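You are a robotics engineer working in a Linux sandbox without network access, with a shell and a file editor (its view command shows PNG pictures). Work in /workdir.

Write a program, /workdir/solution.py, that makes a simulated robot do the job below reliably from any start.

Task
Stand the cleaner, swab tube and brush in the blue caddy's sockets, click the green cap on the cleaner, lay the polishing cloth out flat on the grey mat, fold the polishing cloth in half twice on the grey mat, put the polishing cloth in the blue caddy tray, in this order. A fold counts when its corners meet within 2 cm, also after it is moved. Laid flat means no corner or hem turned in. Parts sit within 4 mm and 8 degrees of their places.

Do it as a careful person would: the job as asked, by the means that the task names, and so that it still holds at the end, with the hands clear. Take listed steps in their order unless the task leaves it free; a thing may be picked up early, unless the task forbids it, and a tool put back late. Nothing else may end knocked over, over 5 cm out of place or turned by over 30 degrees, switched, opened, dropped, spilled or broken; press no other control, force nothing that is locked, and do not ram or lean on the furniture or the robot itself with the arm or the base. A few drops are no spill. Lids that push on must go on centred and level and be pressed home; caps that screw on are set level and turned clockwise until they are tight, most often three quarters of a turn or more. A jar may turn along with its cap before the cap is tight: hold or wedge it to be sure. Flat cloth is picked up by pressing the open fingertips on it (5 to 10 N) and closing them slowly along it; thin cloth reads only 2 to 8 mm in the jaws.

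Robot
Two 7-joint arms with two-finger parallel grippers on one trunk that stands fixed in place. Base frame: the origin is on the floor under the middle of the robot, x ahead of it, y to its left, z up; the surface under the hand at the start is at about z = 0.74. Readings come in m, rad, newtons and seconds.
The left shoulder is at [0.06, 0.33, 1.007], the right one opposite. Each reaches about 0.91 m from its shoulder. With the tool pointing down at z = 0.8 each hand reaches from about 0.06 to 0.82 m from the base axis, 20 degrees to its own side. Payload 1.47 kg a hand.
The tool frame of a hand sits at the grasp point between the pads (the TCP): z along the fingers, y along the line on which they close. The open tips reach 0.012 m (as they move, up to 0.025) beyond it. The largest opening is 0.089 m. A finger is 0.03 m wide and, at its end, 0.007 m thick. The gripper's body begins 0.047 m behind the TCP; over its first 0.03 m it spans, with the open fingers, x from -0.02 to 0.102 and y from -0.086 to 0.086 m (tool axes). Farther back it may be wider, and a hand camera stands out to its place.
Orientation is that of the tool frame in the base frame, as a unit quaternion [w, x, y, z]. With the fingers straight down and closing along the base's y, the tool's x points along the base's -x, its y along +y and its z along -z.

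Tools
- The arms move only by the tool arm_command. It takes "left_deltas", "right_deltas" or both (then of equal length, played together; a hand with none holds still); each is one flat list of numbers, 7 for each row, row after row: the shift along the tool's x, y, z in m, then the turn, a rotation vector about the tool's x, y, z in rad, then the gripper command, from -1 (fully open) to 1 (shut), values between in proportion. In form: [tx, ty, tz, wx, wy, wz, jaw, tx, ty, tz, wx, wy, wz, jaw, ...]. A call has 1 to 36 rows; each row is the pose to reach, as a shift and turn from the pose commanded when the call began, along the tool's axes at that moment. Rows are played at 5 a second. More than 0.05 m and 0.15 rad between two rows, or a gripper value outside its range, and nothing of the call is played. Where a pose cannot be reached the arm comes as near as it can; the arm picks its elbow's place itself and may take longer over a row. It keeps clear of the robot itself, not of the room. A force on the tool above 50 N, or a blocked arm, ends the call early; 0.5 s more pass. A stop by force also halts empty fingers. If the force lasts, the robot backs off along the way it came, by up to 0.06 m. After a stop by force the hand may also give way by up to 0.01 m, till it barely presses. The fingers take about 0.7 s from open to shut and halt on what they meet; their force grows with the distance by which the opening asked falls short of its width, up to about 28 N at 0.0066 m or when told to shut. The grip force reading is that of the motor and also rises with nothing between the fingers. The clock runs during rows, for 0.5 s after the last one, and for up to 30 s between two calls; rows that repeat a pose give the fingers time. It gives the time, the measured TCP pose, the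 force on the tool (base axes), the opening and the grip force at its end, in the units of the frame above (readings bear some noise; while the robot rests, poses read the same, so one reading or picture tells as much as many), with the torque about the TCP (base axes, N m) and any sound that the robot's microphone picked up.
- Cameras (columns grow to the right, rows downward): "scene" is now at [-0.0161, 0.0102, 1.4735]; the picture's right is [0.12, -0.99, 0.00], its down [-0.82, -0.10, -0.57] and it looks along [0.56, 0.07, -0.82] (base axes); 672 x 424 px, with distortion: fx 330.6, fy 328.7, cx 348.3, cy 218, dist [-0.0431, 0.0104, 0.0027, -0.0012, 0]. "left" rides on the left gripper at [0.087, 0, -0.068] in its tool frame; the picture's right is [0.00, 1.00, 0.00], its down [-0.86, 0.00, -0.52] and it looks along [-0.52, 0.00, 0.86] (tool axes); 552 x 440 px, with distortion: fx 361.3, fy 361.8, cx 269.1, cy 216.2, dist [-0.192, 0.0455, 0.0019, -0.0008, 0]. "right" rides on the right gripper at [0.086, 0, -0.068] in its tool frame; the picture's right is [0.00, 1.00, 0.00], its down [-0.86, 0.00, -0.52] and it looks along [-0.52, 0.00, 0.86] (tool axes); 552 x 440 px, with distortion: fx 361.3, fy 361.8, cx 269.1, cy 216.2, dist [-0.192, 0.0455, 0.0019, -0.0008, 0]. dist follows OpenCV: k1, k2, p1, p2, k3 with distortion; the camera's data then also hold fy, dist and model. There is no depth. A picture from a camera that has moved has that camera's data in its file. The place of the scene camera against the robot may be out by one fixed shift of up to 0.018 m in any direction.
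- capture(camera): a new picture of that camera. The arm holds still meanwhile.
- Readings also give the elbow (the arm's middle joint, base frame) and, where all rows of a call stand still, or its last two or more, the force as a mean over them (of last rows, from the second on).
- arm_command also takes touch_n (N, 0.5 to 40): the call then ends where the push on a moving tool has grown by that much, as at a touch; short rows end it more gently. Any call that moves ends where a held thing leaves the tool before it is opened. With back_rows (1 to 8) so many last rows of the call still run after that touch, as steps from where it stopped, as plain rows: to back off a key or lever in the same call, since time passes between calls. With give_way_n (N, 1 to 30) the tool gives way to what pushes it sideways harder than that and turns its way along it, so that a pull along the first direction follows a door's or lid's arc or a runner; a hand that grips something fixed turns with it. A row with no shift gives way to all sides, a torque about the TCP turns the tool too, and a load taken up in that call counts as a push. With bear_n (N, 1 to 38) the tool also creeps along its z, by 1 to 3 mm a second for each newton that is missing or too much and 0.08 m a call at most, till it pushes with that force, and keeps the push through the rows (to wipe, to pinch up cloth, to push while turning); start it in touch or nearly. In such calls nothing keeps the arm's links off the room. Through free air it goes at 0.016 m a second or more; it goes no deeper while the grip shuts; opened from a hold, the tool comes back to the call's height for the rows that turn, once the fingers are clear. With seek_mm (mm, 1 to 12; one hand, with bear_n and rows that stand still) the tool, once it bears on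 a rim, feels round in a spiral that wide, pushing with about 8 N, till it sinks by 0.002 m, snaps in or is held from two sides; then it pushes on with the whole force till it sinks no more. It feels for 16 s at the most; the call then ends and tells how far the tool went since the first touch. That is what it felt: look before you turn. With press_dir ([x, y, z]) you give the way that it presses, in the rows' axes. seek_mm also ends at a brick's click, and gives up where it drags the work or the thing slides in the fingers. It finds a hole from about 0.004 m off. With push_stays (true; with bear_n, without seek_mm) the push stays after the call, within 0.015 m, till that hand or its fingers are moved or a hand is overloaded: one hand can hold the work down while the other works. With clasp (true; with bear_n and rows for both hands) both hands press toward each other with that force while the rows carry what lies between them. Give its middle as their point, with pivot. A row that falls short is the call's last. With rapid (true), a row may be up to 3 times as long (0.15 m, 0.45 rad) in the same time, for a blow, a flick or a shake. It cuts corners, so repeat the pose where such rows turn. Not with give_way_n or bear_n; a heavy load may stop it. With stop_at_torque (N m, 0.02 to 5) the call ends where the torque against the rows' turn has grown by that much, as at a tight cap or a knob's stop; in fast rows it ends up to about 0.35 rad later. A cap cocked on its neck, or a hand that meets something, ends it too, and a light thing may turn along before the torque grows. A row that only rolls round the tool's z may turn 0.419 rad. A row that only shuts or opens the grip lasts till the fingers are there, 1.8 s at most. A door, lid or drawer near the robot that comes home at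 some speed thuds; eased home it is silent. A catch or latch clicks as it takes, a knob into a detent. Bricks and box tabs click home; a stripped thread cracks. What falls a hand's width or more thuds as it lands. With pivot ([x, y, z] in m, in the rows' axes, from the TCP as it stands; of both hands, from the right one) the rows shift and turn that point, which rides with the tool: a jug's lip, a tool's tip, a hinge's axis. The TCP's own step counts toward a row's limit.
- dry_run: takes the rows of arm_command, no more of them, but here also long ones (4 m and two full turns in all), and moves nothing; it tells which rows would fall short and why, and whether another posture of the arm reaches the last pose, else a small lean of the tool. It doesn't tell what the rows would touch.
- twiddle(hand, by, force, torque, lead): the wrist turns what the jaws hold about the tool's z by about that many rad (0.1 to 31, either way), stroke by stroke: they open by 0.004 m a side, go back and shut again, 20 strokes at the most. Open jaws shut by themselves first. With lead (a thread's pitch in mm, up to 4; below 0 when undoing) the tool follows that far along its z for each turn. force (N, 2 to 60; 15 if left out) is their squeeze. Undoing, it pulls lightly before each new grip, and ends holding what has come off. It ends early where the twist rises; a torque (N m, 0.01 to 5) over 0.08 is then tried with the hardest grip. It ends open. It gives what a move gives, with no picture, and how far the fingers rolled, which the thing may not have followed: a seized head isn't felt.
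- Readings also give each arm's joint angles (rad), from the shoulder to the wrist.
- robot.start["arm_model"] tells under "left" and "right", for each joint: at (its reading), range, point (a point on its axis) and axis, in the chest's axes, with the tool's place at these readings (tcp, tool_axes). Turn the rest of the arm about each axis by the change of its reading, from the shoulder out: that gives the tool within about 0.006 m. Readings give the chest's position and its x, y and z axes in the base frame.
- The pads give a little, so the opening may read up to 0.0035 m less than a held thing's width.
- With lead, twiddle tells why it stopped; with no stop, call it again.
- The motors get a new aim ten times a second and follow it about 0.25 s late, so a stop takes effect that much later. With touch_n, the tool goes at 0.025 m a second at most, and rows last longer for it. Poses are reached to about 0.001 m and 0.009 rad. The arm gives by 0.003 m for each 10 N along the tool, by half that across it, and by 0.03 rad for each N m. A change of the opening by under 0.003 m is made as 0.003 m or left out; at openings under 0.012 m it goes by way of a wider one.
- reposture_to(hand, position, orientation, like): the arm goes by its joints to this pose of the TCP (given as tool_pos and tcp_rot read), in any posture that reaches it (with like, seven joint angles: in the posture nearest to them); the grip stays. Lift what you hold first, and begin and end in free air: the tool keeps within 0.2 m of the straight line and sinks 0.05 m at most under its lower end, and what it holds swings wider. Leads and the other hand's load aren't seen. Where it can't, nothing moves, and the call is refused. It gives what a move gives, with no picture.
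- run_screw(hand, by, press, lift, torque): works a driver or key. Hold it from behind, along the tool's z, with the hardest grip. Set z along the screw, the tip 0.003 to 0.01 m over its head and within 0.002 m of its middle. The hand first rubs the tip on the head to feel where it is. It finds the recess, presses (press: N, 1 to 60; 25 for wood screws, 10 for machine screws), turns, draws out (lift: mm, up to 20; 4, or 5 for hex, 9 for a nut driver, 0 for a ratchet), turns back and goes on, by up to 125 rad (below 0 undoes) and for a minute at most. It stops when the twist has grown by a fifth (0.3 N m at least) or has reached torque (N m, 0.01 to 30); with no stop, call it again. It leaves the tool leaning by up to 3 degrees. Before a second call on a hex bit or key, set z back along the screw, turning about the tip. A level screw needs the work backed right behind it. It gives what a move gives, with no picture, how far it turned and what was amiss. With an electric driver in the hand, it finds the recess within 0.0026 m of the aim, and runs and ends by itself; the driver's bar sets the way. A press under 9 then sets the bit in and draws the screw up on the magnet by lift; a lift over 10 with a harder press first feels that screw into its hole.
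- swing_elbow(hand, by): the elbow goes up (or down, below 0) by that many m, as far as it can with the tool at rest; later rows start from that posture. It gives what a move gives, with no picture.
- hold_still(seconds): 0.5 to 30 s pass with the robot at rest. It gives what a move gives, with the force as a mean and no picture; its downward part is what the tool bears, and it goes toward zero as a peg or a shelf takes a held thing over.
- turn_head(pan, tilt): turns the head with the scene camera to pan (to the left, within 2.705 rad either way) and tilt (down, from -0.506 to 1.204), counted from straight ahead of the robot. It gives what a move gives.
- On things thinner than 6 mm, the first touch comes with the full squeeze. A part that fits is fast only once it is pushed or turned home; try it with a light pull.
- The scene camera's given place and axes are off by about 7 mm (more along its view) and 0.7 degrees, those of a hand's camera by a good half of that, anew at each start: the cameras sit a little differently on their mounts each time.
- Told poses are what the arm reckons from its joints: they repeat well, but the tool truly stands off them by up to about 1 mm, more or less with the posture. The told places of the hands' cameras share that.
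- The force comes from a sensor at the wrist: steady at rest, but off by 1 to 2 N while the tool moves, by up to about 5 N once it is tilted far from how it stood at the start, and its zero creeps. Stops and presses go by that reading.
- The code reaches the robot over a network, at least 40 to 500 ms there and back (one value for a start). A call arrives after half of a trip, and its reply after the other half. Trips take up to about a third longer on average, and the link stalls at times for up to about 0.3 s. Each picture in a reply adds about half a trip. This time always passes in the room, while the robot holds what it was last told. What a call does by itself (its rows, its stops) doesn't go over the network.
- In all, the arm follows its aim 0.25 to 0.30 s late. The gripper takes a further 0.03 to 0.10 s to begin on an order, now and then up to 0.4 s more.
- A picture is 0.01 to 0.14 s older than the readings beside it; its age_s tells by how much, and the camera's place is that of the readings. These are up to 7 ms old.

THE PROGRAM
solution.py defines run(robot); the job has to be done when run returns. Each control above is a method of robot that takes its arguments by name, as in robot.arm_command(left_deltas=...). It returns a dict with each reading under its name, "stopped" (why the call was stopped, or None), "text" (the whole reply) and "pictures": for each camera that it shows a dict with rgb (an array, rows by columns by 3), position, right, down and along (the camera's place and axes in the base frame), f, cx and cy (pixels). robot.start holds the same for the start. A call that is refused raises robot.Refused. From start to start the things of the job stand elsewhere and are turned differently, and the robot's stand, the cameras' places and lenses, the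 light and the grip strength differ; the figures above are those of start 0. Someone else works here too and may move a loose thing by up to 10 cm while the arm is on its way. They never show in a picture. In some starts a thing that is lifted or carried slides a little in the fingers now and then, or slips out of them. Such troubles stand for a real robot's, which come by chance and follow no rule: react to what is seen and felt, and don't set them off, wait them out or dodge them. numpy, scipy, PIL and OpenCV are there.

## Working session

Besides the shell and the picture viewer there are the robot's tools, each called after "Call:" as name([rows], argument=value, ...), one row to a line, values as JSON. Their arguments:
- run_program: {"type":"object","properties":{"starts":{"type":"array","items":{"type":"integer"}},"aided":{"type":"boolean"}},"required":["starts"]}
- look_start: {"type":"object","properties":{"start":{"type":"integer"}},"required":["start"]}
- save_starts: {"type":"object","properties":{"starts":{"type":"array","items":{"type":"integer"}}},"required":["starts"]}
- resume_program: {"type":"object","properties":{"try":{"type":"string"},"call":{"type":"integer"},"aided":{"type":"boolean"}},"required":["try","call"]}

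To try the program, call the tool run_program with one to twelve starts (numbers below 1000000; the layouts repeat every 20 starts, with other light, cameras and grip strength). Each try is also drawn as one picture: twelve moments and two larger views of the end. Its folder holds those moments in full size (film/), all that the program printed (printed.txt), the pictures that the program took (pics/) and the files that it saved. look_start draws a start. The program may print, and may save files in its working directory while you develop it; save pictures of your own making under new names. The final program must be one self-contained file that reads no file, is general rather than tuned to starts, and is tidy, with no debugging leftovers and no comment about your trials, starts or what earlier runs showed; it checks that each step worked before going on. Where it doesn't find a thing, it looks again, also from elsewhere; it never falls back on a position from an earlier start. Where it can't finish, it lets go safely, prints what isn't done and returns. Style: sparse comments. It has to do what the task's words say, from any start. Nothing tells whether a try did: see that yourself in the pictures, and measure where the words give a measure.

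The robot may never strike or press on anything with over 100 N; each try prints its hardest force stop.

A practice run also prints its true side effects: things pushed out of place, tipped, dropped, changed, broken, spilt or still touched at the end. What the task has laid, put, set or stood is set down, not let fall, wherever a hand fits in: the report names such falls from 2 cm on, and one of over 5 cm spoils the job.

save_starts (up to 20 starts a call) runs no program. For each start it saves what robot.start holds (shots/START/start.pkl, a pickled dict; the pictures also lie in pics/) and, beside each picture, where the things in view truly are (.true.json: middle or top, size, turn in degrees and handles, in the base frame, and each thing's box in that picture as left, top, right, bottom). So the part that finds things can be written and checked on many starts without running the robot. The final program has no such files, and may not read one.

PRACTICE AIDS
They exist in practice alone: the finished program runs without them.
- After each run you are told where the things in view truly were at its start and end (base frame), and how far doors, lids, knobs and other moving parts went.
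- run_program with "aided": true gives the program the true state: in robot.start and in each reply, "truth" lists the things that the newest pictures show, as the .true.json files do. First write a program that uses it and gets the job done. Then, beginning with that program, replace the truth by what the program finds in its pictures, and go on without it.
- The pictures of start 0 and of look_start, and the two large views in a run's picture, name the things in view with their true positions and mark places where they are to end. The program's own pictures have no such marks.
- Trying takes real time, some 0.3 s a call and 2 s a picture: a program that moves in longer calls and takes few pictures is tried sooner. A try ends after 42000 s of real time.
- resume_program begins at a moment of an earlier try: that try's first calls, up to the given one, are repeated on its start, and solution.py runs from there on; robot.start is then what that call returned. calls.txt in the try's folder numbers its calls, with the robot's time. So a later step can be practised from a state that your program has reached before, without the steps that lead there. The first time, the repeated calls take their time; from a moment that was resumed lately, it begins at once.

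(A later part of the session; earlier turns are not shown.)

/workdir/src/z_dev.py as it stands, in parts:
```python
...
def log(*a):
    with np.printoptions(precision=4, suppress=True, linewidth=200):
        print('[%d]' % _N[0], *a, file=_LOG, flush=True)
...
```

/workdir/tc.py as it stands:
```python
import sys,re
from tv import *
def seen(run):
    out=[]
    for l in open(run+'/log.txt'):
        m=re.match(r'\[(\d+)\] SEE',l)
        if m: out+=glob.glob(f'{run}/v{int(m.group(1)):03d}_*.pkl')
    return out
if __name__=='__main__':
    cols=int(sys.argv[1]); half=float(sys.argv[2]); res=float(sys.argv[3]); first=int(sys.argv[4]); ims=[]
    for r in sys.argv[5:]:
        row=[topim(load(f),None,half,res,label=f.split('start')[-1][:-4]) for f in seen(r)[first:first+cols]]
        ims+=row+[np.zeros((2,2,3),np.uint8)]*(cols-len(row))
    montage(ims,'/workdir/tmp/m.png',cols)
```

Call:
run_program(starts=[1,2,3,5,8,9,12,13,14,16,18,19], aided=true)

```text
start 1: the program ran to its end; ended at 582 s after 217 calls; force stops 0; side effects: none; picture: runs/021_start1/film.png
truly, at the start (base frame, m): screen cleaner middle [0.389, -0.086, 0.791], turned -120.0 degrees; swab tube middle [0.371, -0.373, 0.779], turned -76.0 degrees; dust brush middle [0.379, -0.426, 0.79], turned -94.0 degrees; cleaner cap middle [0.375, -0.236, 0.754], turned -48.0 degrees; polishing cloth middle [0.466, 0.209, 0.756], its own corners [[0.438, 0.166, 0.741], [0.502, 0.13, 0.755], [0.538, 0.319, 0.741], [0.4, 0.211, 0.743]], 27% lying open; grey mat top [0.52, -0.01, 0.74], turned -90.0 degrees; blue caddy tray top [0.525, -0.315, 0.744], turned -90.0 degrees; cleaning caddy middle [0.553, -0.315, 0.756], turned -90.0 degrees; dead battery middle [0.416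, 0.388, 0.742], turned -90.0 degrees; smartphone cover middle [0.435, 0.47, 0.744], turned -90.0 degrees
truly, at the end (base frame, m): screen cleaner middle [0.648, -0.242, 0.795], turned -121.0 degrees; swab tube middle [0.648, -0.311, 0.783], turned 93.0 degrees; dust brush middle [0.648, -0.374, 0.794], turned -93.0 degrees; cleaner cap middle [0.648, -0.242, 0.837], turned -36.0 degrees; polishing cloth middle [0.499, -0.297, 0.75], its own corners [[0.572, -0.225, 0.745], [0.538, -0.212, 0.758], [0.538, -0.213, 0.758], [0.561, -0.225, 0.75]], 27% lying open; grey mat top [0.52, -0.01, 0.74], turned -90.0 degrees; blue caddy tray top [0.52, -0.308, 0.744], turned -90.0 degrees; dead battery middle [0.416, 0.388, 0.742], turned -90.0 degrees; smartphone cover middle [0.435, 0.47, 0.744], turned -90.0 degrees; coil plate middle [0.555, 0.47, 0.743], turned -90.0 degrees; cleaning caddy middle [0.548, -0.308, 0.756], turned -90.0 degrees; connector bracket middle [0.625, 0.47, 0.742], turned -90.0 degrees; bench supply middle [0.546, -0.58, 0.81], turned -90.0 degrees; new battery middle [0.426, 0.725, 0.754], turned -90.0 degrees

start 2: the program ran to its end; ended at 606 s after 226 calls; force stops 4, the hardest at 62 N; side effects: none; picture: runs/021_start2/film.png
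truly, at the start (base frame, m): screen cleaner middle [0.334, -0.077, 0.791], turned -174.0 degrees; swab tube middle [0.319, 0.025, 0.779], turned 59.0 degrees; dust brush middle [0.353, -0.272, 0.79], turned -119.0 degrees; cleaner cap middle [0.386, -0.149, 0.754], turned 160.0 degrees; polishing cloth middle [0.481, 0.357, 0.756], its own corners [[0.452, 0.328, 0.741], [0.505, 0.28, 0.752], [0.574, 0.447, 0.741], [0.433, 0.388, 0.741]], 25% lying open; grey mat top [0.52, 0.14, 0.74], turned -90.0 degrees; blue caddy tray top [0.525, -0.165, 0.744], turned -90.0 degrees; cleaning caddy middle [0.553, -0.165, 0.756], turned -90.0 degrees; bench supply middle [0.546, -0.43, 0.81], turned -90.0 degrees; dead battery middle [0.416, 0.538, 0.742], turned -90.0 degrees; red test lead middle [0.38, -0.466, 0.743]
truly, at the end (base frame, m): screen cleaner middle [0.653, -0.099, 0.795], turned -167.0 degrees; swab tube middle [0.653, -0.167, 0.783], turned 41.0 degrees; dust brush middle [0.653, -0.23, 0.794], turned -118.0 degrees; cleaner cap middle [0.653, -0.099, 0.837], turned 161.0 degrees; polishing cloth middle [0.515, 0.134, 0.742], its own corners [[0.379, -0.017, 0.741], [0.579, -0.002, 0.741], [0.581, 0.287, 0.743], [0.379, 0.27, 0.753]], 82% lying open; grey mat top [0.52, 0.14, 0.74], turned -90.0 degrees; blue caddy tray top [0.525, -0.165, 0.744], turned -90.0 degrees; bench supply middle [0.546, -0.43, 0.81], turned -90.0 degrees; cleaning caddy middle [0.553, -0.165, 0.756], turned -90.0 degrees; red test lead middle [0.38, -0.466, 0.743]; black test lead middle [0.275, -0.466, 0.743]

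start 3: the program ran to its end; ended at 567 s after 211 calls; force stops 1, the hardest at 68 N; side effects: none; picture: runs/021_start3/film.png
truly, at the start (base frame, m): screen cleaner middle [0.314, -0.329, 0.791], turned 24.0 degrees; swab tube middle [0.331, -0.442, 0.779], turned 94.0 degrees; dust brush middle [0.327, -0.396, 0.79], turned -88.0 degrees; polishing cloth middle [0.501, 0.234, 0.756], its own corners [[0.453, 0.215, 0.741], [0.491, 0.149, 0.754], [0.616, 0.293, 0.741], [0.463, 0.289, 0.741]], 26% lying open; grey mat top [0.47, -0.01, 0.74], turned -90.0 degrees; blue caddy tray top [0.475, -0.315, 0.744], turned -90.0 degrees; cleaning caddy middle [0.503, -0.315, 0.756], turned -90.0 degrees; bench supply middle [0.496, -0.58, 0.81], turned -90.0 degrees; red test lead middle [0.33, -0.616, 0.743]
truly, at the end (base frame, m): screen cleaner middle [0.597, -0.244, 0.795], turned -60.0 degrees; swab tube middle [0.597, -0.312, 0.783], turned 60.0 degrees; dust brush middle [0.597, -0.376, 0.794], turned -58.0 degrees; cleaner cap middle [0.597, -0.244, 0.837], turned 139.0 degrees; polishing cloth middle [0.474, -0.007, 0.742], its own corners [[0.336, 0.138, 0.741], [0.341, -0.151, 0.751], [0.543, -0.153, 0.745], [0.536, 0.137, 0.745]], 84% lying open; grey mat top [0.47, -0.01, 0.74], turned -90.0 degrees; blue caddy tray top [0.469, -0.309, 0.744], turned -90.0 degrees; bench supply middle [0.496, -0.58, 0.81], turned -90.0 degrees; cleaning caddy middle [0.497, -0.309, 0.756], turned -90.0 degrees; red test lead middle [0.33, -0.616, 0.743]; black test lead middle [0.225, -0.616, 0.743]; bench meter middle [0.5, -0.75, 0.79], turned -90.0 degrees

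start 5: the program ran to its end; ended at 523 s after 204 calls; force stops 2, the hardest at 76 N; side effects: none; picture: runs/021_start5/film.png
truly, at the start (base frame, m): screen cleaner middle [0.325, -0.28, 0.791], turned -158.0 degrees; swab tube middle [0.302, -0.218, 0.779], turned -124.0 degrees; dust brush middle [0.33, -0.348, 0.79], turned -97.0 degrees; cleaner cap middle [0.314, -0.416, 0.754], turned 96.0 degrees; polishing cloth middle [0.446, 0.241, 0.756], its own corners [[0.394, 0.224, 0.741], [0.415, 0.157, 0.748], [0.576, 0.285, 0.741], [0.393, 0.288, 0.741]], 29% lying open; grey mat top [0.47, -0.01, 0.74], turned -90.0 degrees; blue caddy tray top [0.475, -0.315, 0.744], turned -90.0 degrees; cleaning caddy middle [0.503, -0.315, 0.756], turned -90.0 degrees; bench supply middle [0.496, -0.58, 0.81], turned -90.0 degrees; red test lead middle [0.33, -0.616, 0.743]
truly, at the end (base frame, m): screen cleaner middle [0.596, -0.243, 0.795], turned -104.0 degrees; swab tube middle [0.596, -0.312, 0.783], turned -119.0 degrees; dust brush middle [0.597, -0.375, 0.794], turned -116.0 degrees; cleaner cap middle [0.596, -0.243, 0.837], turned 115.0 degrees; polishing cloth middle [0.516, 0.024, 0.743], its own corners [[0.487, -0.177, 0.742], [0.349, 0.078, 0.741], [0.535, 0.172, 0.746], [0.466, -0.013, 0.75]], 68% lying open; grey mat top [0.47, -0.01, 0.74], turned -90.0 degrees; blue caddy tray top [0.468, -0.31, 0.744], turned -90.0 degrees; bench supply middle [0.496, -0.58, 0.81], turned -90.0 degrees; cleaning caddy middle [0.496, -0.31, 0.756], turned -90.0 degrees; red test lead middle [0.33, -0.616, 0.743]; black test lead middle [0.225, -0.616, 0.743]; bench meter middle [0.5, -0.75, 0.79], turned -90.0 degrees

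start 8: the program ran to its end; ended at 520 s after 200 calls; force stops 0; side effects: none; picture: runs/021_start8/film.png
truly, at the start (base frame, m): screen cleaner middle [0.36, -0.214, 0.791], turned -105.0 degrees; swab tube middle [0.37, -0.386, 0.779], turned -115.0 degrees; dust brush middle [0.391, -0.314, 0.79], turned -104.0 degrees; cleaner cap middle [0.335, -0.276, 0.754], turned -22.0 degrees; polishing cloth middle [0.533, 0.274, 0.757], its own corners [[0.48, 0.249, 0.741], [0.52, 0.183, 0.76], [0.663, 0.321, 0.741], [0.492, 0.326, 0.759]], 28% lying open; grey mat top [0.52, 0.04, 0.74], turned -90.0 degrees; blue caddy tray top [0.525, -0.265, 0.744], turned -90.0 degrees; cleaning caddy middle [0.553, -0.265, 0.756], turned -90.0 degrees; dead battery middle [0.416, 0.438, 0.742], turned -90.0 degrees; bench supply middle [0.546, -0.53, 0.81], turned -90.0 degrees
truly, at the end (base frame, m): screen cleaner middle [0.653, -0.198, 0.795], turned -159.0 degrees; swab tube middle [0.654, -0.268, 0.783], turned -115.0 degrees; dust brush middle [0.653, -0.33, 0.794], turned -146.0 degrees; cleaner cap middle [0.653, -0.198, 0.837], turned 36.0 degrees; polishing cloth middle [0.518, 0.047, 0.743], its own corners [[0.573, -0.097, 0.754], [0.579, 0.186, 0.743], [0.384, 0.197, 0.747], [0.383, -0.095, 0.742]], 81% lying open; grey mat top [0.52, 0.04, 0.74], turned -90.0 degrees; blue caddy tray top [0.526, -0.264, 0.744], turned -90.0 degrees; bench supply middle [0.546, -0.53, 0.81], turned -90.0 degrees; cleaning caddy middle [0.554, -0.264, 0.756], turned -90.0 degrees; red test lead middle [0.38, -0.566, 0.743]; black test lead middle [0.275, -0.566, 0.743]

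start 9: the program ran to its end; ended at 496 s after 195 calls; force stops 0; side effects: none; picture: runs/021_start9/film.png
truly, at the start (base frame, m): screen cleaner middle [0.386, -0.17, 0.791], turned -119.0 degrees; swab tube middle [0.34, -0.36, 0.779], turned 8.0 degrees; dust brush middle [0.347, -0.302, 0.79], turned -75.0 degrees; cleaner cap middle [0.37, -0.23, 0.754], turned 20.0 degrees; polishing cloth middle [0.462, 0.274, 0.757], its own corners [[0.43, 0.241, 0.741], [0.48, 0.194, 0.757], [0.569, 0.355, 0.741], [0.412, 0.306, 0.744]], 26% lying open; grey mat top [0.52, 0.04, 0.74], turned -90.0 degrees; blue caddy tray top [0.525, -0.265, 0.744], turned -90.0 degrees; cleaning caddy middle [0.553, -0.265, 0.756], turned -90.0 degrees; bench supply middle [0.546, -0.53, 0.81], turned -90.0 degrees; dead battery middle [0.416, 0.438, 0.742], turned -90.0 degrees; red test lead middle [0.38, -0.566, 0.743]
truly, at the end (base frame, m): screen cleaner middle [0.654, -0.199, 0.795], turned 168.0 degrees; swab tube middle [0.654, -0.268, 0.783], turned 10.0 degrees; dust brush middle [0.654, -0.331, 0.794], turned -74.0 degrees; cleaner cap middle [0.654, -0.199, 0.837], turned 21.0 degrees; polishing cloth middle [0.513, -0.263, 0.749], its own corners [[0.453, -0.185, 0.746], [0.451, -0.188, 0.747], [0.445, -0.2, 0.75], [0.448, -0.189, 0.745]], 25% lying open; grey mat top [0.52, 0.04, 0.74], turned -90.0 degrees; blue caddy tray top [0.526, -0.265, 0.744], turned -90.0 degrees; dead battery middle [0.416, 0.438, 0.742], turned -90.0 degrees; smartphone cover middle [0.435, 0.52, 0.744], turned -90.0 degrees; coil plate middle [0.555, 0.52, 0.743], turned -90.0 degrees; cleaning caddy middle [0.554, -0.265, 0.756], turned -90.0 degrees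; connector bracket middle [0.625, 0.52, 0.742], turned -90.0 degrees; bench supply middle [0.546, -0.53, 0.81], turned -90.0 degrees; new battery middle [0.426, 0.775, 0.754], turned -90.0 degrees

start 12: the program ran to its end; ended at 543 s after 195 calls; force stops 2, the hardest at 69 N; side effects: none; picture: runs/021_start12/film.png
truly, at the start (base frame, m): screen cleaner middle [0.412, -0.252, 0.791], turned -108.0 degrees; swab tube middle [0.41, -0.394, 0.779], turned -85.0 degrees; dust brush middle [0.439, -0.466, 0.79], turned -92.0 degrees; cleaner cap middle [0.419, -0.32, 0.754], turned -71.0 degrees; polishing cloth middle [0.569, 0.145, 0.756], its own corners [[0.523, 0.128, 0.741], [0.561, 0.062, 0.753], [0.688, 0.193, 0.741], [0.523, 0.198, 0.741]], 28% lying open; grey mat top [0.57, -0.06, 0.74], turned -90.0 degrees; blue caddy tray top [0.575, -0.365, 0.744], turned -90.0 degrees; cleaning caddy middle [0.603, -0.365, 0.756], turned -90.0 degrees; bench supply middle [0.596, -0.63, 0.81], turned -90.0 degrees; red test lead middle [0.43, -0.666, 0.743]; dead battery middle [0.466, 0.338, 0.742], turned -90.0 degrees; black test lead middle [0.325, -0.666, 0.743]; bench meter middle [0.6, -0.8, 0.79], turned -90.0 degrees; smartphone cover middle [0.485, 0.42, 0.744], turned -90.0 degrees
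truly, at the end (base frame, m): screen cleaner middle [0.703, -0.299, 0.795], turned 171.0 degrees; swab tube middle [0.703, -0.368, 0.783], turned -78.0 degrees; dust brush middle [0.703, -0.43, 0.794], turned -94.0 degrees; cleaner cap middle [0.703, -0.299, 0.837], turned -74.0 degrees; polishing cloth middle [0.536, -0.058, 0.742], its own corners [[0.39, 0.092, 0.741], [0.685, 0.085, 0.741], [0.682, -0.207, 0.741], [0.388, -0.199, 0.741]], 99% lying open; grey mat top [0.57, -0.06, 0.74], turned -90.0 degrees; blue caddy tray top [0.575, -0.365, 0.744], turned -90.0 degrees; bench supply middle [0.596, -0.63, 0.81], turned -90.0 degrees; red test lead middle [0.43, -0.666, 0.743]; black test lead middle [0.325, -0.666, 0.743]; cleaning caddy middle [0.603, -0.365, 0.756], turned -90.0 degrees

start 13: the program ran to its end; ended at 583 s after 211 calls; force stops 2, the hardest at 73 N; side effects: none; picture: runs/021_start13/film.png
truly, at the start (base frame, m): screen cleaner middle [0.357, -0.076, 0.791], turned -83.0 degrees; swab tube middle [0.359, -0.183, 0.779], turned -101.0 degrees; dust brush middle [0.357, -0.243, 0.79], turned -53.0 degrees; cleaner cap middle [0.387, -0.132, 0.754], turned -86.0 degrees; polishing cloth middle [0.511, 0.389, 0.757], its own corners [[0.469, 0.345, 0.741], [0.538, 0.306, 0.756], [0.598, 0.487, 0.741], [0.444, 0.405, 0.755]], 30% lying open; grey mat top [0.52, 0.14, 0.74], turned -90.0 degrees; blue caddy tray top [0.525, -0.165, 0.744], turned -90.0 degrees; cleaning caddy middle [0.553, -0.165, 0.756], turned -90.0 degrees; bench supply middle [0.546, -0.43, 0.81], turned -90.0 degrees; red test lead middle [0.38, -0.466, 0.743]; dead battery middle [0.416, 0.538, 0.742], turned -90.0 degrees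; black test lead middle [0.275, -0.466, 0.743]
truly, at the end (base frame, m): screen cleaner middle [0.656, -0.103, 0.795], turned 166.0 degrees; swab tube middle [0.653, -0.172, 0.783], turned 77.0 degrees; dust brush middle [0.652, -0.235, 0.794], turned -53.0 degrees; cleaner cap middle [0.655, -0.103, 0.838], turned -75.0 degrees; polishing cloth middle [0.524, 0.139, 0.742], its own corners [[0.585, -0.005, 0.748], [0.388, -0.01, 0.741], [0.386, 0.285, 0.741], [0.59, 0.286, 0.748]], 84% lying open; grey mat top [0.52, 0.14, 0.74], turned -90.0 degrees; blue caddy tray top [0.526, -0.165, 0.744], turned -92.0 degrees; bench supply middle [0.546, -0.43, 0.81], turned -90.0 degrees; cleaning caddy middle [0.554, -0.166, 0.756], turned -92.0 degrees; red test lead middle [0.38, -0.466, 0.743]; black test lead middle [0.275, -0.466, 0.743]

start 14: the program ran to its end; ended at 695 s after 265 calls; force stops 4, the hardest at 72 N; side effects: none; picture: runs/021_start14/film.png
truly, at the start (base frame, m): screen cleaner middle [0.404, -0.188, 0.791], turned 57.0 degrees; swab tube middle [0.403, -0.3, 0.779], turned 142.0 degrees; dust brush middle [0.419, -0.243, 0.79], turned -64.0 degrees; cleaner cap middle [0.38, -0.392, 0.754], turned -8.0 degrees; polishing cloth middle [0.618, 0.264, 0.757], its own corners [[0.553, 0.256, 0.741], [0.587, 0.181, 0.747], [0.701, 0.295, 0.741], [0.577, 0.323, 0.741]], 25% lying open; grey mat top [0.57, 0.04, 0.74], turned -90.0 degrees; blue caddy tray top [0.575, -0.265, 0.744], turned -90.0 degrees; cleaning caddy middle [0.603, -0.265, 0.756], turned -90.0 degrees; bench supply middle [0.596, -0.53, 0.81], turned -90.0 degrees; red test lead middle [0.43, -0.566, 0.743]; black test lead middle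 [0.325, -0.566, 0.743]; dead battery middle [0.466, 0.438, 0.742], turned -90.0 degrees
truly, at the end (base frame, m): screen cleaner middle [0.704, -0.198, 0.795], turned -44.0 degrees; swab tube middle [0.704, -0.267, 0.783], turned 133.0 degrees; dust brush middle [0.704, -0.33, 0.794], turned -64.0 degrees; cleaner cap middle [0.704, -0.198, 0.837], turned -5.0 degrees; polishing cloth middle [0.562, -0.172, 0.756], its own corners [[0.616, -0.046, 0.741], [0.657, -0.211, 0.745], [0.658, -0.177, 0.76], [0.52, -0.032, 0.741]], 38% lying open; grey mat top [0.57, 0.04, 0.74], turned -90.0 degrees; blue caddy tray top [0.576, -0.264, 0.744], turned -90.0 degrees; dead battery middle [0.466, 0.438, 0.742], turned -90.0 degrees; smartphone cover middle [0.485, 0.52, 0.744], turned -90.0 degrees; coil plate middle [0.605, 0.52, 0.743], turned -90.0 degrees; cleaning caddy middle [0.604, -0.264, 0.756], turned -90.0 degrees; connector bracket middle [0.675, 0.52, 0.742], turned -90.0 degrees

start 16: the program ran to its end; ended at 687 s after 235 calls; force stops 6, the hardest at 71 N; side effects: none; picture: runs/021_start16/film.png
truly, at the start (base frame, m): screen cleaner middle [0.325, -0.229, 0.791], turned -148.0 degrees; swab tube middle [0.385, -0.298, 0.779], turned -95.0 degrees; dust brush middle [0.368, -0.363, 0.79], turned -102.0 degrees; cleaner cap middle [0.32, -0.323, 0.754], turned -164.0 degrees; polishing cloth middle [0.554, 0.275, 0.757], its own corners [[0.495, 0.247, 0.741], [0.53, 0.18, 0.749], [0.641, 0.332, 0.741], [0.504, 0.343, 0.765]], 32% lying open; grey mat top [0.52, 0.04, 0.74], turned -90.0 degrees; blue caddy tray top [0.525, -0.265, 0.744], turned -90.0 degrees; cleaning caddy middle [0.553, -0.265, 0.756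], turned -90.0 degrees; bench supply middle [0.546, -0.53, 0.81], turned -90.0 degrees; red test lead middle [0.38, -0.566, 0.743]
truly, at the end (base frame, m): screen cleaner middle [0.649, -0.197, 0.795], turned -146.0 degrees; swab tube middle [0.65, -0.266, 0.783], turned 124.0 degrees; dust brush middle [0.651, -0.329, 0.794], turned -151.0 degrees; cleaner cap middle [0.649, -0.197, 0.837], turned -134.0 degrees; polishing cloth middle [0.55, 0.074, 0.744], its own corners [[0.463, -0.099, 0.741], [0.558, -0.038, 0.745], [0.581, 0.196, 0.748], [0.401, 0.193, 0.742]], 72% lying open; grey mat top [0.52, 0.04, 0.74], turned -90.0 degrees; blue caddy tray top [0.522, -0.264, 0.744], turned -89.0 degrees; bench supply middle [0.546, -0.53, 0.81], turned -90.0 degrees; cleaning caddy middle [0.55, -0.264, 0.756], turned -89.0 degrees; red test lead middle [0.38, -0.566, 0.743]; black test lead middle [0.275, -0.566, 0.743]

start 18: the program ran to its end; ended at 672 s after 240 calls; force stops 5, the hardest at 66 N; side effects: none; picture: runs/021_start18/film.png
truly, at the start (base frame, m): screen cleaner middle [0.438, -0.236, 0.791], turned 112.0 degrees; swab tube middle [0.461, -0.131, 0.779], turned 27.0 degrees; dust brush middle [0.444, -0.293, 0.79], turned -79.0 degrees; cleaner cap middle [0.457, -0.349, 0.754], turned -131.0 degrees; polishing cloth middle [0.703, 0.346, 0.756], its own corners [[0.658, 0.314, 0.741], [0.714, 0.262, 0.747], [0.808, 0.425, 0.741], [0.655, 0.374, 0.741]], 27% lying open; grey mat top [0.62, 0.09, 0.74], turned -90.0 degrees; blue caddy tray top [0.625, -0.215, 0.744], turned -90.0 degrees; cleaning caddy middle [0.653, -0.215, 0.756], turned -90.0 degrees; bench supply middle [0.646, -0.48, 0.81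], turned -90.0 degrees; black test lead middle [0.375, -0.516, 0.743]
truly, at the end (base frame, m): screen cleaner middle [0.753, -0.148, 0.795], turned 11.0 degrees; swab tube middle [0.754, -0.216, 0.783], turned 25.0 degrees; dust brush middle [0.754, -0.279, 0.794], turned 94.0 degrees; cleaner cap middle [0.753, -0.148, 0.837], turned -132.0 degrees; polishing cloth middle [0.623, 0.133, 0.744], its own corners [[0.7, 0.266, 0.741], [0.511, 0.276, 0.764], [0.474, -0.005, 0.741], [0.716, 0.004, 0.747]], 82% lying open; grey mat top [0.62, 0.09, 0.74], turned -90.0 degrees; blue caddy tray top [0.626, -0.214, 0.744], turned -90.0 degrees; black test lead middle [0.375, -0.516, 0.743]; red test lead middle [0.48, -0.516, 0.743]; bench supply middle [0.646, -0.48, 0.81], turned -90.0 degrees; cleaning caddy middle [0.654, -0.214, 0.756], turned -90.0 degrees

start 19: the program ran to its end; ended at 592 s after 219 calls; force stops 1, the hardest at 68 N; side effects: none; picture: runs/021_start19/film.png
truly, at the start (base frame, m): screen cleaner middle [0.417, -0.118, 0.791], turned 22.0 degrees; swab tube middle [0.368, 0.069, 0.779], turned -60.0 degrees; dust brush middle [0.444, -0.301, 0.79], turned -62.0 degrees; cleaner cap middle [0.359, -0.153, 0.754], turned -97.0 degrees; polishing cloth middle [0.552, 0.302, 0.756], its own corners [[0.516, 0.27, 0.741], [0.572, 0.221, 0.753], [0.653, 0.388, 0.741], [0.495, 0.334, 0.741]], 25% lying open; grey mat top [0.57, 0.09, 0.74], turned -90.0 degrees; blue caddy tray top [0.575, -0.215, 0.744], turned -90.0 degrees; dead battery middle [0.466, 0.488, 0.742], turned -90.0 degrees; cleaning caddy middle [0.603, -0.215, 0.756], turned -90.0 degrees; smartphone cover middle [0.485, 0.57, 0.744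], turned -90.0 degrees; coil plate middle [0.605, 0.57, 0.743], turned -90.0 degrees; bench supply middle [0.596, -0.48, 0.81], turned -90.0 degrees
truly, at the end (base frame, m): screen cleaner middle [0.697, -0.14, 0.795], turned 13.0 degrees; swab tube middle [0.698, -0.209, 0.783], turned -76.0 degrees; dust brush middle [0.698, -0.272, 0.794], turned -62.0 degrees; cleaner cap middle [0.697, -0.14, 0.837], turned -119.0 degrees; polishing cloth middle [0.557, -0.204, 0.75], its own corners [[0.635, -0.139, 0.747], [0.624, -0.131, 0.745], [0.621, -0.132, 0.747], [0.621, -0.128, 0.748]], 27% lying open; grey mat top [0.57, 0.09, 0.74], turned -90.0 degrees; blue caddy tray top [0.57, -0.207, 0.744], turned -90.0 degrees; dead battery middle [0.466, 0.488, 0.742], turned -90.0 degrees; smartphone cover middle [0.485, 0.57, 0.744], turned -90.0 degrees; cleaning caddy middle [0.598, -0.207, 0.756], turned -90.0 degrees; coil plate middle [0.605, 0.57, 0.743], turned -90.0 degrees; bench supply middle [0.596, -0.48, 0.81], turned -90.0 degrees; connector bracket middle [0.675, 0.57, 0.742], turned -90.0 degrees
```

```bash
cd /workdir && cat > tl.py <<'E'
import sys,re
for r in sys.argv[1:]:
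    out=[]
    for l in open(r+'/log.txt'):
        m=re.match(r'\[(\d+)\] (.*)',l)
        if not m:
            if 'Error' in l or 'Unfinished' in l and 'raise' not in l: out.append(l.strip()[:70])
            continue
        n,t=m.groups()
        if t.startswith('SEE area'): a=t.split(); out.append('#%s %s/%s'%(n,a[2][2:5],a[3]))
        elif t.startswith(('SEE fold','SEE tray','SEE chk')): out.append('#%s '%n+re.sub(r'\.|\s+(?=\s)|(?<=\[) +','',t[4:]))
        elif t.startswith('ACT'): out.append(t.split()[1].upper())
        elif t.startswith('PINCH'): out.append('p'+re.sub(r'0\.00|[\[\] ]','',t[6:].replace(' [',':')))
        elif t.startswith('SPAN'): out.append('s'+t.split()[1][2:5])
        elif t.startswith('STOP'): out.append('STOP@%s(%s)'%(n,t[5:60]))
        elif t.startswith(('UNWIND','REFUSED')): out.append(t[0].lower()+t.split()[1][0])
        elif t.startswith(('SEEK','TOP')): out.append(t[:11])
    print(r.split('/')[-1],' '.join(out))
E
python tl.py runs/021_*; for r in runs/021_*; do grep -E "\. [lr] .*(stopped)" $r/log.txt | grep -v "as much as was asked\|changed by" | cut -c1-210 | sed "s|^|${r:14} |"; done | head -40
```

```text
021_start1 ur SEEK 0.0 [- #110 023/0.27 OPEN p0:29 p0:24 s222 ur #129 046/0.54 HEM p0:29,24 s206 #139 041/0.48 OPEN p0:31 p0:53 s209 #156 031/0.37 OPEN p0:24 p0:19 s264 ur #175 085/0.97 WIPE #181 085/0.97 SHIFT #186 084/0.96 p0:24,24 s251 #198 fold1 00439 051 [290 2 290 5] [289 291] z [2 1 1 4] [289 146 296 143] p0:31 #209 fold2 00236 027 [13 35 4 22] [34 23] z [1 1 3 4] [150 143 144 149] p48 #217 tray 027 [12 39 1 27] [38 28] z [5 18 18 10]
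021_start12 SEEK -0.000 #108 023/0.28 OPEN ul p0:23 p0:23 s227 #129 030/0.36 OPEN p0:28 p0:23 s210 ur #150 028/0.33 OPEN p0:23 p0:16 s265 #167 051/0.6 HEM p0:23,23 s257 #177 072/0.83 WIPE STOP@178(fell short) STOP@179(stopped in row 11 (left hand): the force on the tool pa) #181 072/0.83 WIPE STOP@182(fell short) STOP@183(stopped in row 11 (right hand): the force on the tool p) #185 072/0.83 HEM p0:16,21 s265 #195 086/0.99 <run_path>.Unfinished: the cloth is not laid flat
021_start13 ur ul SEEK -0.000 SEEK -0.002 TOP 0.00119 #118 025/0.3 OPEN p0:23 p0:33 s240 #135 044/0.52 HEM p0:26,23 s220 ur #147 055/0.64 HEM p1:23,23 s205 #159 065/0.75 WIPE ul STOP@166(stopped in row 16 (left hand): the force on the tool pa) #170 063/0.72 HEM p0:0.0,23 #176 062/0.72 HEM p0:23,26 s229 #186 067/0.77 WIPE STOP@191(stopped in row 12 (left hand): the force on the tool pa) #193 072/0.83 WIPE ul #201 072/0.84 HEM p0:23,23 s261 #211 072/0.84 <run_path>.Unfinished: the cloth is not laid flat
021_start14 ur #108 021/0.25 OPEN p0:35 p0:35 s212 #125 050/0.58 HEM p0:24,24 s260 #135 073/0.84 WIPE STOP@140(stopped in row 13 (left hand): the force on the tool pa) #142 074/0.85 WIPE #148 072/0.85 HEM p0:24,29 s255 #158 070/0.81 WIPE STOP@163(stopped in row 12 (right hand): the force on the tool p) #165 073/0.85 WIPE #171 073/0.84 HEM p0:24,24 s258 #181 072/0.82 WIPE STOP@186(stopped in row 14 (left hand): the force on the tool pa) #188 071/0.81 WIPE STOP@193(stopped in row 14 (left hand): the force on the tool pa) #195 071/0.81 HEM p0:32,19 s255 #205 071/0.82 SMOOTH #213 075/0.86 WIPE #219 078/0.9 WIPE #225 083/0.96 SHIFT #230 083/0.95 p0:24,24 s248 #242 fold1 00445 052 [294 36 290 11] [305 279] z [1 1 1 1] [287 145 294 143] p0:24 #253 fold2 00332 039 [93 143 5 200] [144 201] z [1 3 1 1] [220 45 256 150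] ul p08 #265 tray 038 [97 170 37 201] [139 225] z [1 5 20 1]
021_start16 ur SEEK 0.0025 #109 027/0.32 OPEN p0:23 p0:2 s259 #126 047/0.55 HEM p0:27,27 s260 ur #138 073/0.84 WIPE STOP@143(stopped in row 14 (left hand): the force on the tool pa) #145 073/0.84 WIPE STOP@150(stopped in row 13 (right hand): the force on the tool p) #152 075/0.87 HEM p0:23,23 s258 #162 073/0.84 WIPE STOP@167(stopped in row 14 (left hand): the force on the tool pa) #169 071/0.82 WIPE STOP@174(stopped in row 13 (left hand): the force on the tool pa) #176 074/0.85 HEM p0:23,23 s260 #186 071/0.82 WIPE ul STOP@193(stopped in row 14 (left hand): the force on the tool pa) #195 071/0.82 WIPE STOP@200(stopped in row 14 (left hand): the force on the tool pa) #202 071/0.82 HEM p0:31,0.0 #208 068/0.79 HEM p0:31,31 s255 #218 064/0.72 OPEN p0:23 p0:86 s249 #235 062/0.72 <run_path>.Unfinished: the cloth is not laid flat
021_start18 ul ur SEEK 0.0005 #114 024/0.27 OPEN p0:24 p0:24 s252 #131 052/0.61 HEM p0:2,24 s213 #141 068/0.78 WIPE STOP@146(stopped in row 22 (left hand): the force on the tool pa) #149 071/0.82 WIPE STOP@154(stopped in row 21 (right hand): the force on the tool p) #156 073/0.84 HEM p0:24,24 s257 #166 072/0.83 WIPE STOP@171(stopped in row 21 (right hand): the force on the tool p) #173 073/0.84 WIPE STOP@178(stopped in row 21 (right hand): the force on the tool p) #181 074/0.85 HEM p0:24,24 s255 #191 072/0.83 WIPE STOP@196(stopped in row 13 (right hand): the force on the tool p) #198 075/0.87 WIPE #204 063/0.73 OPEN p0:24 p0:28 s202 #221 041/0.48 OPEN p0:28 p1:32 s245 #240 072/0.82 <run_path>.Unfinished: the cloth is not laid flat
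021_start19 ul ur SEEK 9.9999 SEEK -0.000 #116 022/0.25 OPEN p0:22 p0:15 s216 #133 043/0.51 OPEN p0:22 p0:15 s250 #150 054/0.63 HEM p0:22,22 s259 #160 071/0.81 WIPE STOP@165(stopped in row 13 (left hand): the force on the tool pa) #167 074/0.85 WIPE #173 077/0.89 SMOOTH #181 084/0.98 SHIFT ur #188 084/0.98 p0:22,22 s248 #200 fold1 00442 049 [ 4 293 6 296] [295 294] z [3 3 1 1] [290 143 297 145] p0:33 #211 fold2 00231 027 [20 12 13 9] [17 21] z [1 1 1 2] [144 142 145 148] p33 #219 tray 027 [18 14 4 4] [16 5] z [7 5 7 8]
021_start2 ul SEEK 0.0003 #109 021/0.25 OPEN p0:24 p0:16 s259 #126 050/0.58 HEM p0:24,24 s217 #136 071/0.82 WIPE STOP@141(stopped in row 22 (right hand): the force on the tool p) #144 074/0.86 WIPE STOP@149(stopped in row 21 (right hand): the force on the tool p) #152 077/0.89 HEM p0:24,24 s253 #162 070/0.8 WIPE STOP@167(stopped in row 14 (left hand): the force on the tool pa) #169 070/0.8 WIPE STOP@174(stopped in row 14 (left hand): the force on the tool pa) #176 071/0.82 HEM p0:32,32 s255 #186 076/0.87 WIPE #192 074/0.85 SMOOTH ul #202 083/0.95 HEM p0:24,24 s253 #212 073/0.84 WIPE STOP@217(fell short) #219 073/0.84 WIPE STOP@224(fell short) #226 072/0.82 <run_path>.Unfinished: the cloth is not laid flat
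021_start3 ur SEEK -0.000 SEEK -0.000 #111 022/0.26 OPEN p0:31 p0:31 s272 #128 033/0.4 OPEN p0:24 p0:24 s257 ur #147 038/0.45 OPEN p0:17 p0:31 s250 #164 057/0.65 HEM p0:24,24 s178 #174 077/0.88 HEM p0:24,24 s217 ur #186 073/0.82 WIPE STOP@191(stopped in row 13 (left hand): the force on the tool pa) #193 075/0.86 WIPE #199 070/0.8 HEM ul p0:24,24 s253 #211 073/0.84 <run_path>.Unfinished: the cloth is not laid flat
021_start5 ur SEEK -0.000 #111 024/0.29 OPEN p0:27 p0:23 s235 ur #130 056/0.67 HEM p0:27,23 s246 #140 070/0.82 WIPE STOP@145(stopped in row 14 (left hand): the force on the tool pa) #147 071/0.83 WIPE STOP@152(stopped in row 14 (left hand): the force on the tool pa) ul #156 070/0.82 HEM p0:23,3 s259 #166 063/0.74 OPEN p0:27 p0:34 s230 ul #187 029/0.36 OPEN p0:27 p0:3 s251 #204 057/0.68 <run_path>.Unfinished: the cloth is not laid flat
021_start8 SEEK 0.0 [- #108 024/0.28 OPEN p0:0.0 ul #116 025/0.3 OPEN p0:27 p1:23 s259 #135 041/0.49 OPEN p0:32 p0:0.0 #150 036/0.43 OPEN p0:23 p0:63 s225 #169 027/0.33 OPEN p0:36 p0:21 s272 ur #188 053/0.62 HEM ul p0:23,23 s249 #200 070/0.81 <run_path>.Unfinished: the cloth is not laid flat
021_start9 ur #108 023/0.26 OPEN ul p0:23 p1:23 s242 #129 051/0.6 HEM p0:23,17 s226 ur #141 079/0.91 WIPE #149 081/0.93 SMOOTH #157 085/0.97 SHIFT #162 085/0.97 p0:23,23 s246 #174 fold1 00443 051 [ 9 292 6 286] [287 291] z [1 1 3 9] [291 147 301 141] ul p0:44 #187 fold2 00234 027 [7 4 10 9] [14 7] z [2 4 6 1] [144 143 139 155] p32 #195 tray 025 [6 4 14 12] [17 4] z [6 7 10 5]
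12 [62]   . r t134 r510 [ 0.703 -0.367  0.804 -4.71  -0.007  0.004  0.   ] w 0.0271 F [-0.1  0.2  0.5] {'bear_n': 10, 'press_dir': [0.0014164164464129103, -0.00423926050675345, 0.9999900111675145], 'seek_mm': 4} s
12 [179]   . l t487 r4160 [ 0.608  0.01   0.883  2.603 -0.    -0.016  0.   ] w 0.0196 F [1.5 1.3 0.6]  stopped in row 11 (left hand): the force on the tool passed its limit at 69 N (the reading 
12 [179]   . r t487 r4160 [ 0.521 -0.088  0.878 -1.951  0.099 -0.     0.036] w 0.0177 F [-1.4  2.  -0.6]  stopped in row 11 (left hand): the force on the tool passed its limit at 69 N (the reading 
12 [183]   . l t499 r4182 [ 0.608  0.011  0.881  2.613  0.001 -0.021  0.   ] w 0.0196 F [1.3 1.  0.6]  stopped in row 11 (right hand): the force on the tool passed its limit at 63 N (the readin 
12 [183]   . r t499 r4182 [ 0.522 -0.088  0.878 -1.951  0.091  0.008  0.036] w 0.0147 F [-0.4  0.9 -0.9]  stopped in row 11 (right hand): the force on the tool passed its limit at 63 N (the readin 
13 [166]   . l t430 r3500 [ 0.519  0.172  0.879  2.464 -0.089 -0.024  0.   ] w 0.0145 F [1.7 2.4 0.8]  stopped in row 16 (left hand): the force on the tool passed its limit at 73 N (the reading 
13 [166]   . r t430 r3500 [ 0.504  0.05   0.874 -2.266  0.094  0.044  0.036] w 0.0231 F [-2.3  1.1 -1.2]  stopped in row 16 (left hand): the force on the tool passed its limit at 73 N (the reading 
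13 [173]   . l t451 r3597 [ 0.56   0.19   0.792  1.813 -0.002  0.001  0.   ] w 0.0 F [-0.3  0.  -0.7]  stopped in row 3 (left hand): the held thing left the tool; the commanded pose is now the  
13 [173]   . r t451 r3597 [ 0.368  0.146  0.791 -4.343 -0.002  0.001  0.   ] w 0.0023 F [-0.3 -0.3  0.7]  stopped in row 3 (left hand): the held thing left the tool; the commanded pose is now the  
13 [191]   . l t519 r3964 [ 0.575  0.225  0.879  1.398 -0.046  0.011  0.036] w 0.0182 F [-0.2 -0.3 -1.1]  stopped in row 12 (left hand): the force on the tool passed its limit at 71 N (the reading 
13 [191]   . r t519 r3964 [ 0.507  0.114  0.879 -0.701  0.092  0.047  0.   ] w 0.0155 F [-0.4  0.3  0.3]  stopped in row 12 (left hand): the force on the tool passed its limit at 71 N (the reading 
14 [140]   . l t297 r2240 [ 0.616  0.152  0.882  1.281 -0.006 -0.005  0.036] w 0.0189 F [0.6 0.2 0.1]  stopped in row 13 (left hand): the force on the tool passed its limit at 61 N (the reading 
14 [140]   . r t297 r2240 [ 0.541  0.02   0.875 -0.897  0.082  0.027  0.   ] w 0.0173 F [-0.6  0.4 -0.5]  stopped in row 13 (left hand): the force on the tool passed its limit at 61 N (the reading 
14 [163]   . l t381 r3037 [ 0.613  0.144  0.881  1.27  -0.024 -0.005  0.036] w 0.0203 F [1.5 1.3 0.4]  stopped in row 12 (right hand): the force on the tool passed its limit at 72 N (the readin 
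14 [163]   . r t381 r3037 [ 0.535  0.013  0.876 -0.897  0.088  0.022  0.   ] w 0.0157 F [-0.8  0.   1.3]  stopped in row 12 (right hand): the force on the tool passed its limit at 72 N (the readin 
14 [186]   . l t458 r3533 [ 0.576  0.099  0.88   2.561 -0.093  0.009  0.   ] w 0.0192 F [ 1.   0.6 -1.5]  stopped in row 14 (left hand): the force on the tool passed its limit at 66 N (the reading 
14 [186]   . r t458 r3533 [ 0.485 -0.022  0.876 -2.051  0.097  0.017  0.036] w 0.0179 F [-1.6 -0.7 -0.3]  stopped in row 14 (left hand): the force on the tool passed its limit at 66 N (the reading 
14 [193]   . l t476 r3607 [ 0.573  0.093  0.881  2.553 -0.066  0.016  0.   ] w 0.02 F [ 1.6  1.6 -0.8]  stopped in row 14 (left hand): the force on the tool passed its limit at 68 N (the reading 
14 [193]   . r t476 r3607 [ 0.479 -0.02   0.875 -2.039  0.096  0.008  0.036] w 0.0179 F [-1.7  1.2 -0.3]  stopped in row 14 (left hand): the force on the tool passed its limit at 68 N (the reading 
16 [143]   . l t352 r2465 [ 0.532  0.096  0.884  2.551 -0.075  0.002  0.   ] w 0.0179 F [1.7 1.1 0.2]  stopped in row 14 (left hand): the force on the tool passed its limit at 70 N (the reading 
16 [143]   . r t352 r2465 [ 0.438 -0.017  0.878 -2.032  0.118  0.014  0.036] w 0.0179 F [-1.5  3.  -1.2]  stopped in row 14 (left hand): the force on the tool passed its limit at 70 N (the reading 
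16 [150]   . l t374 r2618 [ 0.556  0.137  0.881  1.197 -0.056 -0.009  0.036] w 0.0211 F [-0.9 -0.8 -0.2]  stopped in row 13 (right hand): the force on the tool passed its limit at 53 N (the readin 
16 [150]   . r t374 r2618 [ 0.494 -0.002  0.874 -0.903  0.079  0.022  0.   ] w 0.0172 F [ 0.7 -1.6  0.1]  stopped in row 13 (right hand): the force on the tool passed its limit at 53 N (the readin 
16 [167]   . l t437 r3197 [ 0.529  0.098  0.883  2.549 -0.074  0.006  0.   ] w 0.0179 F [ 1.6  1.3 -0.1]  stopped in row 14 (left hand): the force on the tool passed its limit at 68 N (the reading 
16 [167]   . r t437 r3197 [ 0.434 -0.017  0.878 -2.048  0.1    0.009  0.036] w 0.0179 F [-1.8  1.2 -0.5]  stopped in row 14 (left hand): the force on the tool passed its limit at 68 N (the reading 
16 [174]   . l t458 r3311 [ 0.556  0.141  0.877  1.217 -0.079 -0.013  0.036] w 0.0211 F [ 0.1  0.1 -2.1]  stopped in row 13 (left hand): the force on the tool passed its limit at 63 N (the reading 
16 [174]   . r t458 r3311 [ 0.484  0.007  0.874 -0.894  0.069  0.029  0.   ] w 0.0168 F [-4.2  0.8 -1.4]  stopped in row 13 (left hand): the force on the tool passed its limit at 63 N (the reading 
16 [193]   . l t528 r3607 [ 0.523  0.101  0.883  2.536 -0.076  0.005  0.   ] w 0.0195 F [2.1 2.2 0.2]  stopped in row 14 (left hand): the force on the tool passed its limit at 71 N (the reading 
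16 [193]   . r t528 r3607 [ 0.426 -0.017  0.88  -2.067  0.116  0.013  0.036] w 0.0191 F [-1.6  0.8 -0.4]  stopped in row 14 (left hand): the force on the tool passed its limit at 71 N (the reading 
16 [200]   . l t547 r3685 [ 0.516  0.095  0.883  2.504 -0.064  0.004  0.   ] w 0.0195 F [0.9 1.2 0.5]  stopped in row 14 (left hand): the force on the tool passed its limit at 67 N (the reading 
16 [200]   . r t547 r3685 [ 0.419 -0.012  0.877 -2.079  0.107  0.003  0.036] w 0.0187 F [-2.   0.6 -0.6]  stopped in row 14 (left hand): the force on the tool passed its limit at 67 N (the reading 
16 [205]   . l t568 r3811 [ 0.578  0.171  0.791  4.678 -0.001 -0.004  0.   ] w 0.0031 F [-0.5 -0.4 -0.3]  stopped in row 3 (right hand): the held thing left the tool; the commanded pose is now the 
16 [205]   . r t568 r3811 [ 0.57  -0.084  0.793 -4.749 -0.003  0.009  0.   ] w 0.0 F [-0.7  0.3  0.1]  stopped in row 3 (right hand): the held thing left the tool; the commanded pose is now the 
18 [84]   . r t169 r591 [ 0.754 -0.283  0.806 -4.712 -0.001  0.001  0.   ] w 0.022 F [ 0.2 -0.3  0.1] {'bear_n': 10, 'press_dir': [-0.0028288486545963794, 0.0, 0.9999959987996401], 'seek_mm': 4} stopped in row 12 
18 [146]   . l t346 r2479 [ 0.64   0.186  0.879  3.95   0.065 -0.061  0.036] w 0.024 F [ 1.2  2.2 -0.2]  stopped in row 22 (left hand): the force on the tool passed its limit at 60 N (the reading 
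18 [146]   . r t346 r2479 [ 0.629  0.071  0.877 -1.117  0.204  0.144  0.   ] w 0.0156 F [-1.6  2.5 -2.8]  stopped in row 22 (left hand): the force on the tool passed its limit at 60 N (the reading 
18 [154]   . l t371 r2639 [ 0.645  0.195  0.882  3.968  0.096 -0.05   0.036] w 0.0248 F [0.7 0.4 1.2]  stopped in row 21 (right hand): the force on the tool passed its limit at 58 N (the readin 
18 [154]   . r t371 r2639 [ 0.645  0.079  0.886 -1.096  0.228  0.166  0.   ] w 0.0136 F [ 0.5 -0.2  2.1]  stopped in row 21 (right hand): the force on the tool passed its limit at 58 N (the readin 
18 [171]   . l t433 r3174 [ 0.616  0.186  0.884  4.04   0.037 -0.062  0.036] w 0.0244 F [0.  0.1 0.1]  stopped in row 21 (right hand): the force on the tool passed its limit at 56 N (the readin 
18 [171]   . r t433 r3174 [ 0.626  0.054  0.888 -1.146  0.184  0.129  0.   ] w 0.0112 F [-2.5  2.6  0.5]  stopped in row 21 (right hand): the force on the tool passed its limit at 56 N (the readin 
```

```bash
cd /workdir
python tc.py 8 0.22 0.002 2 runs/021_start{9,19,14,2,18}
```

```text
(no output)
```

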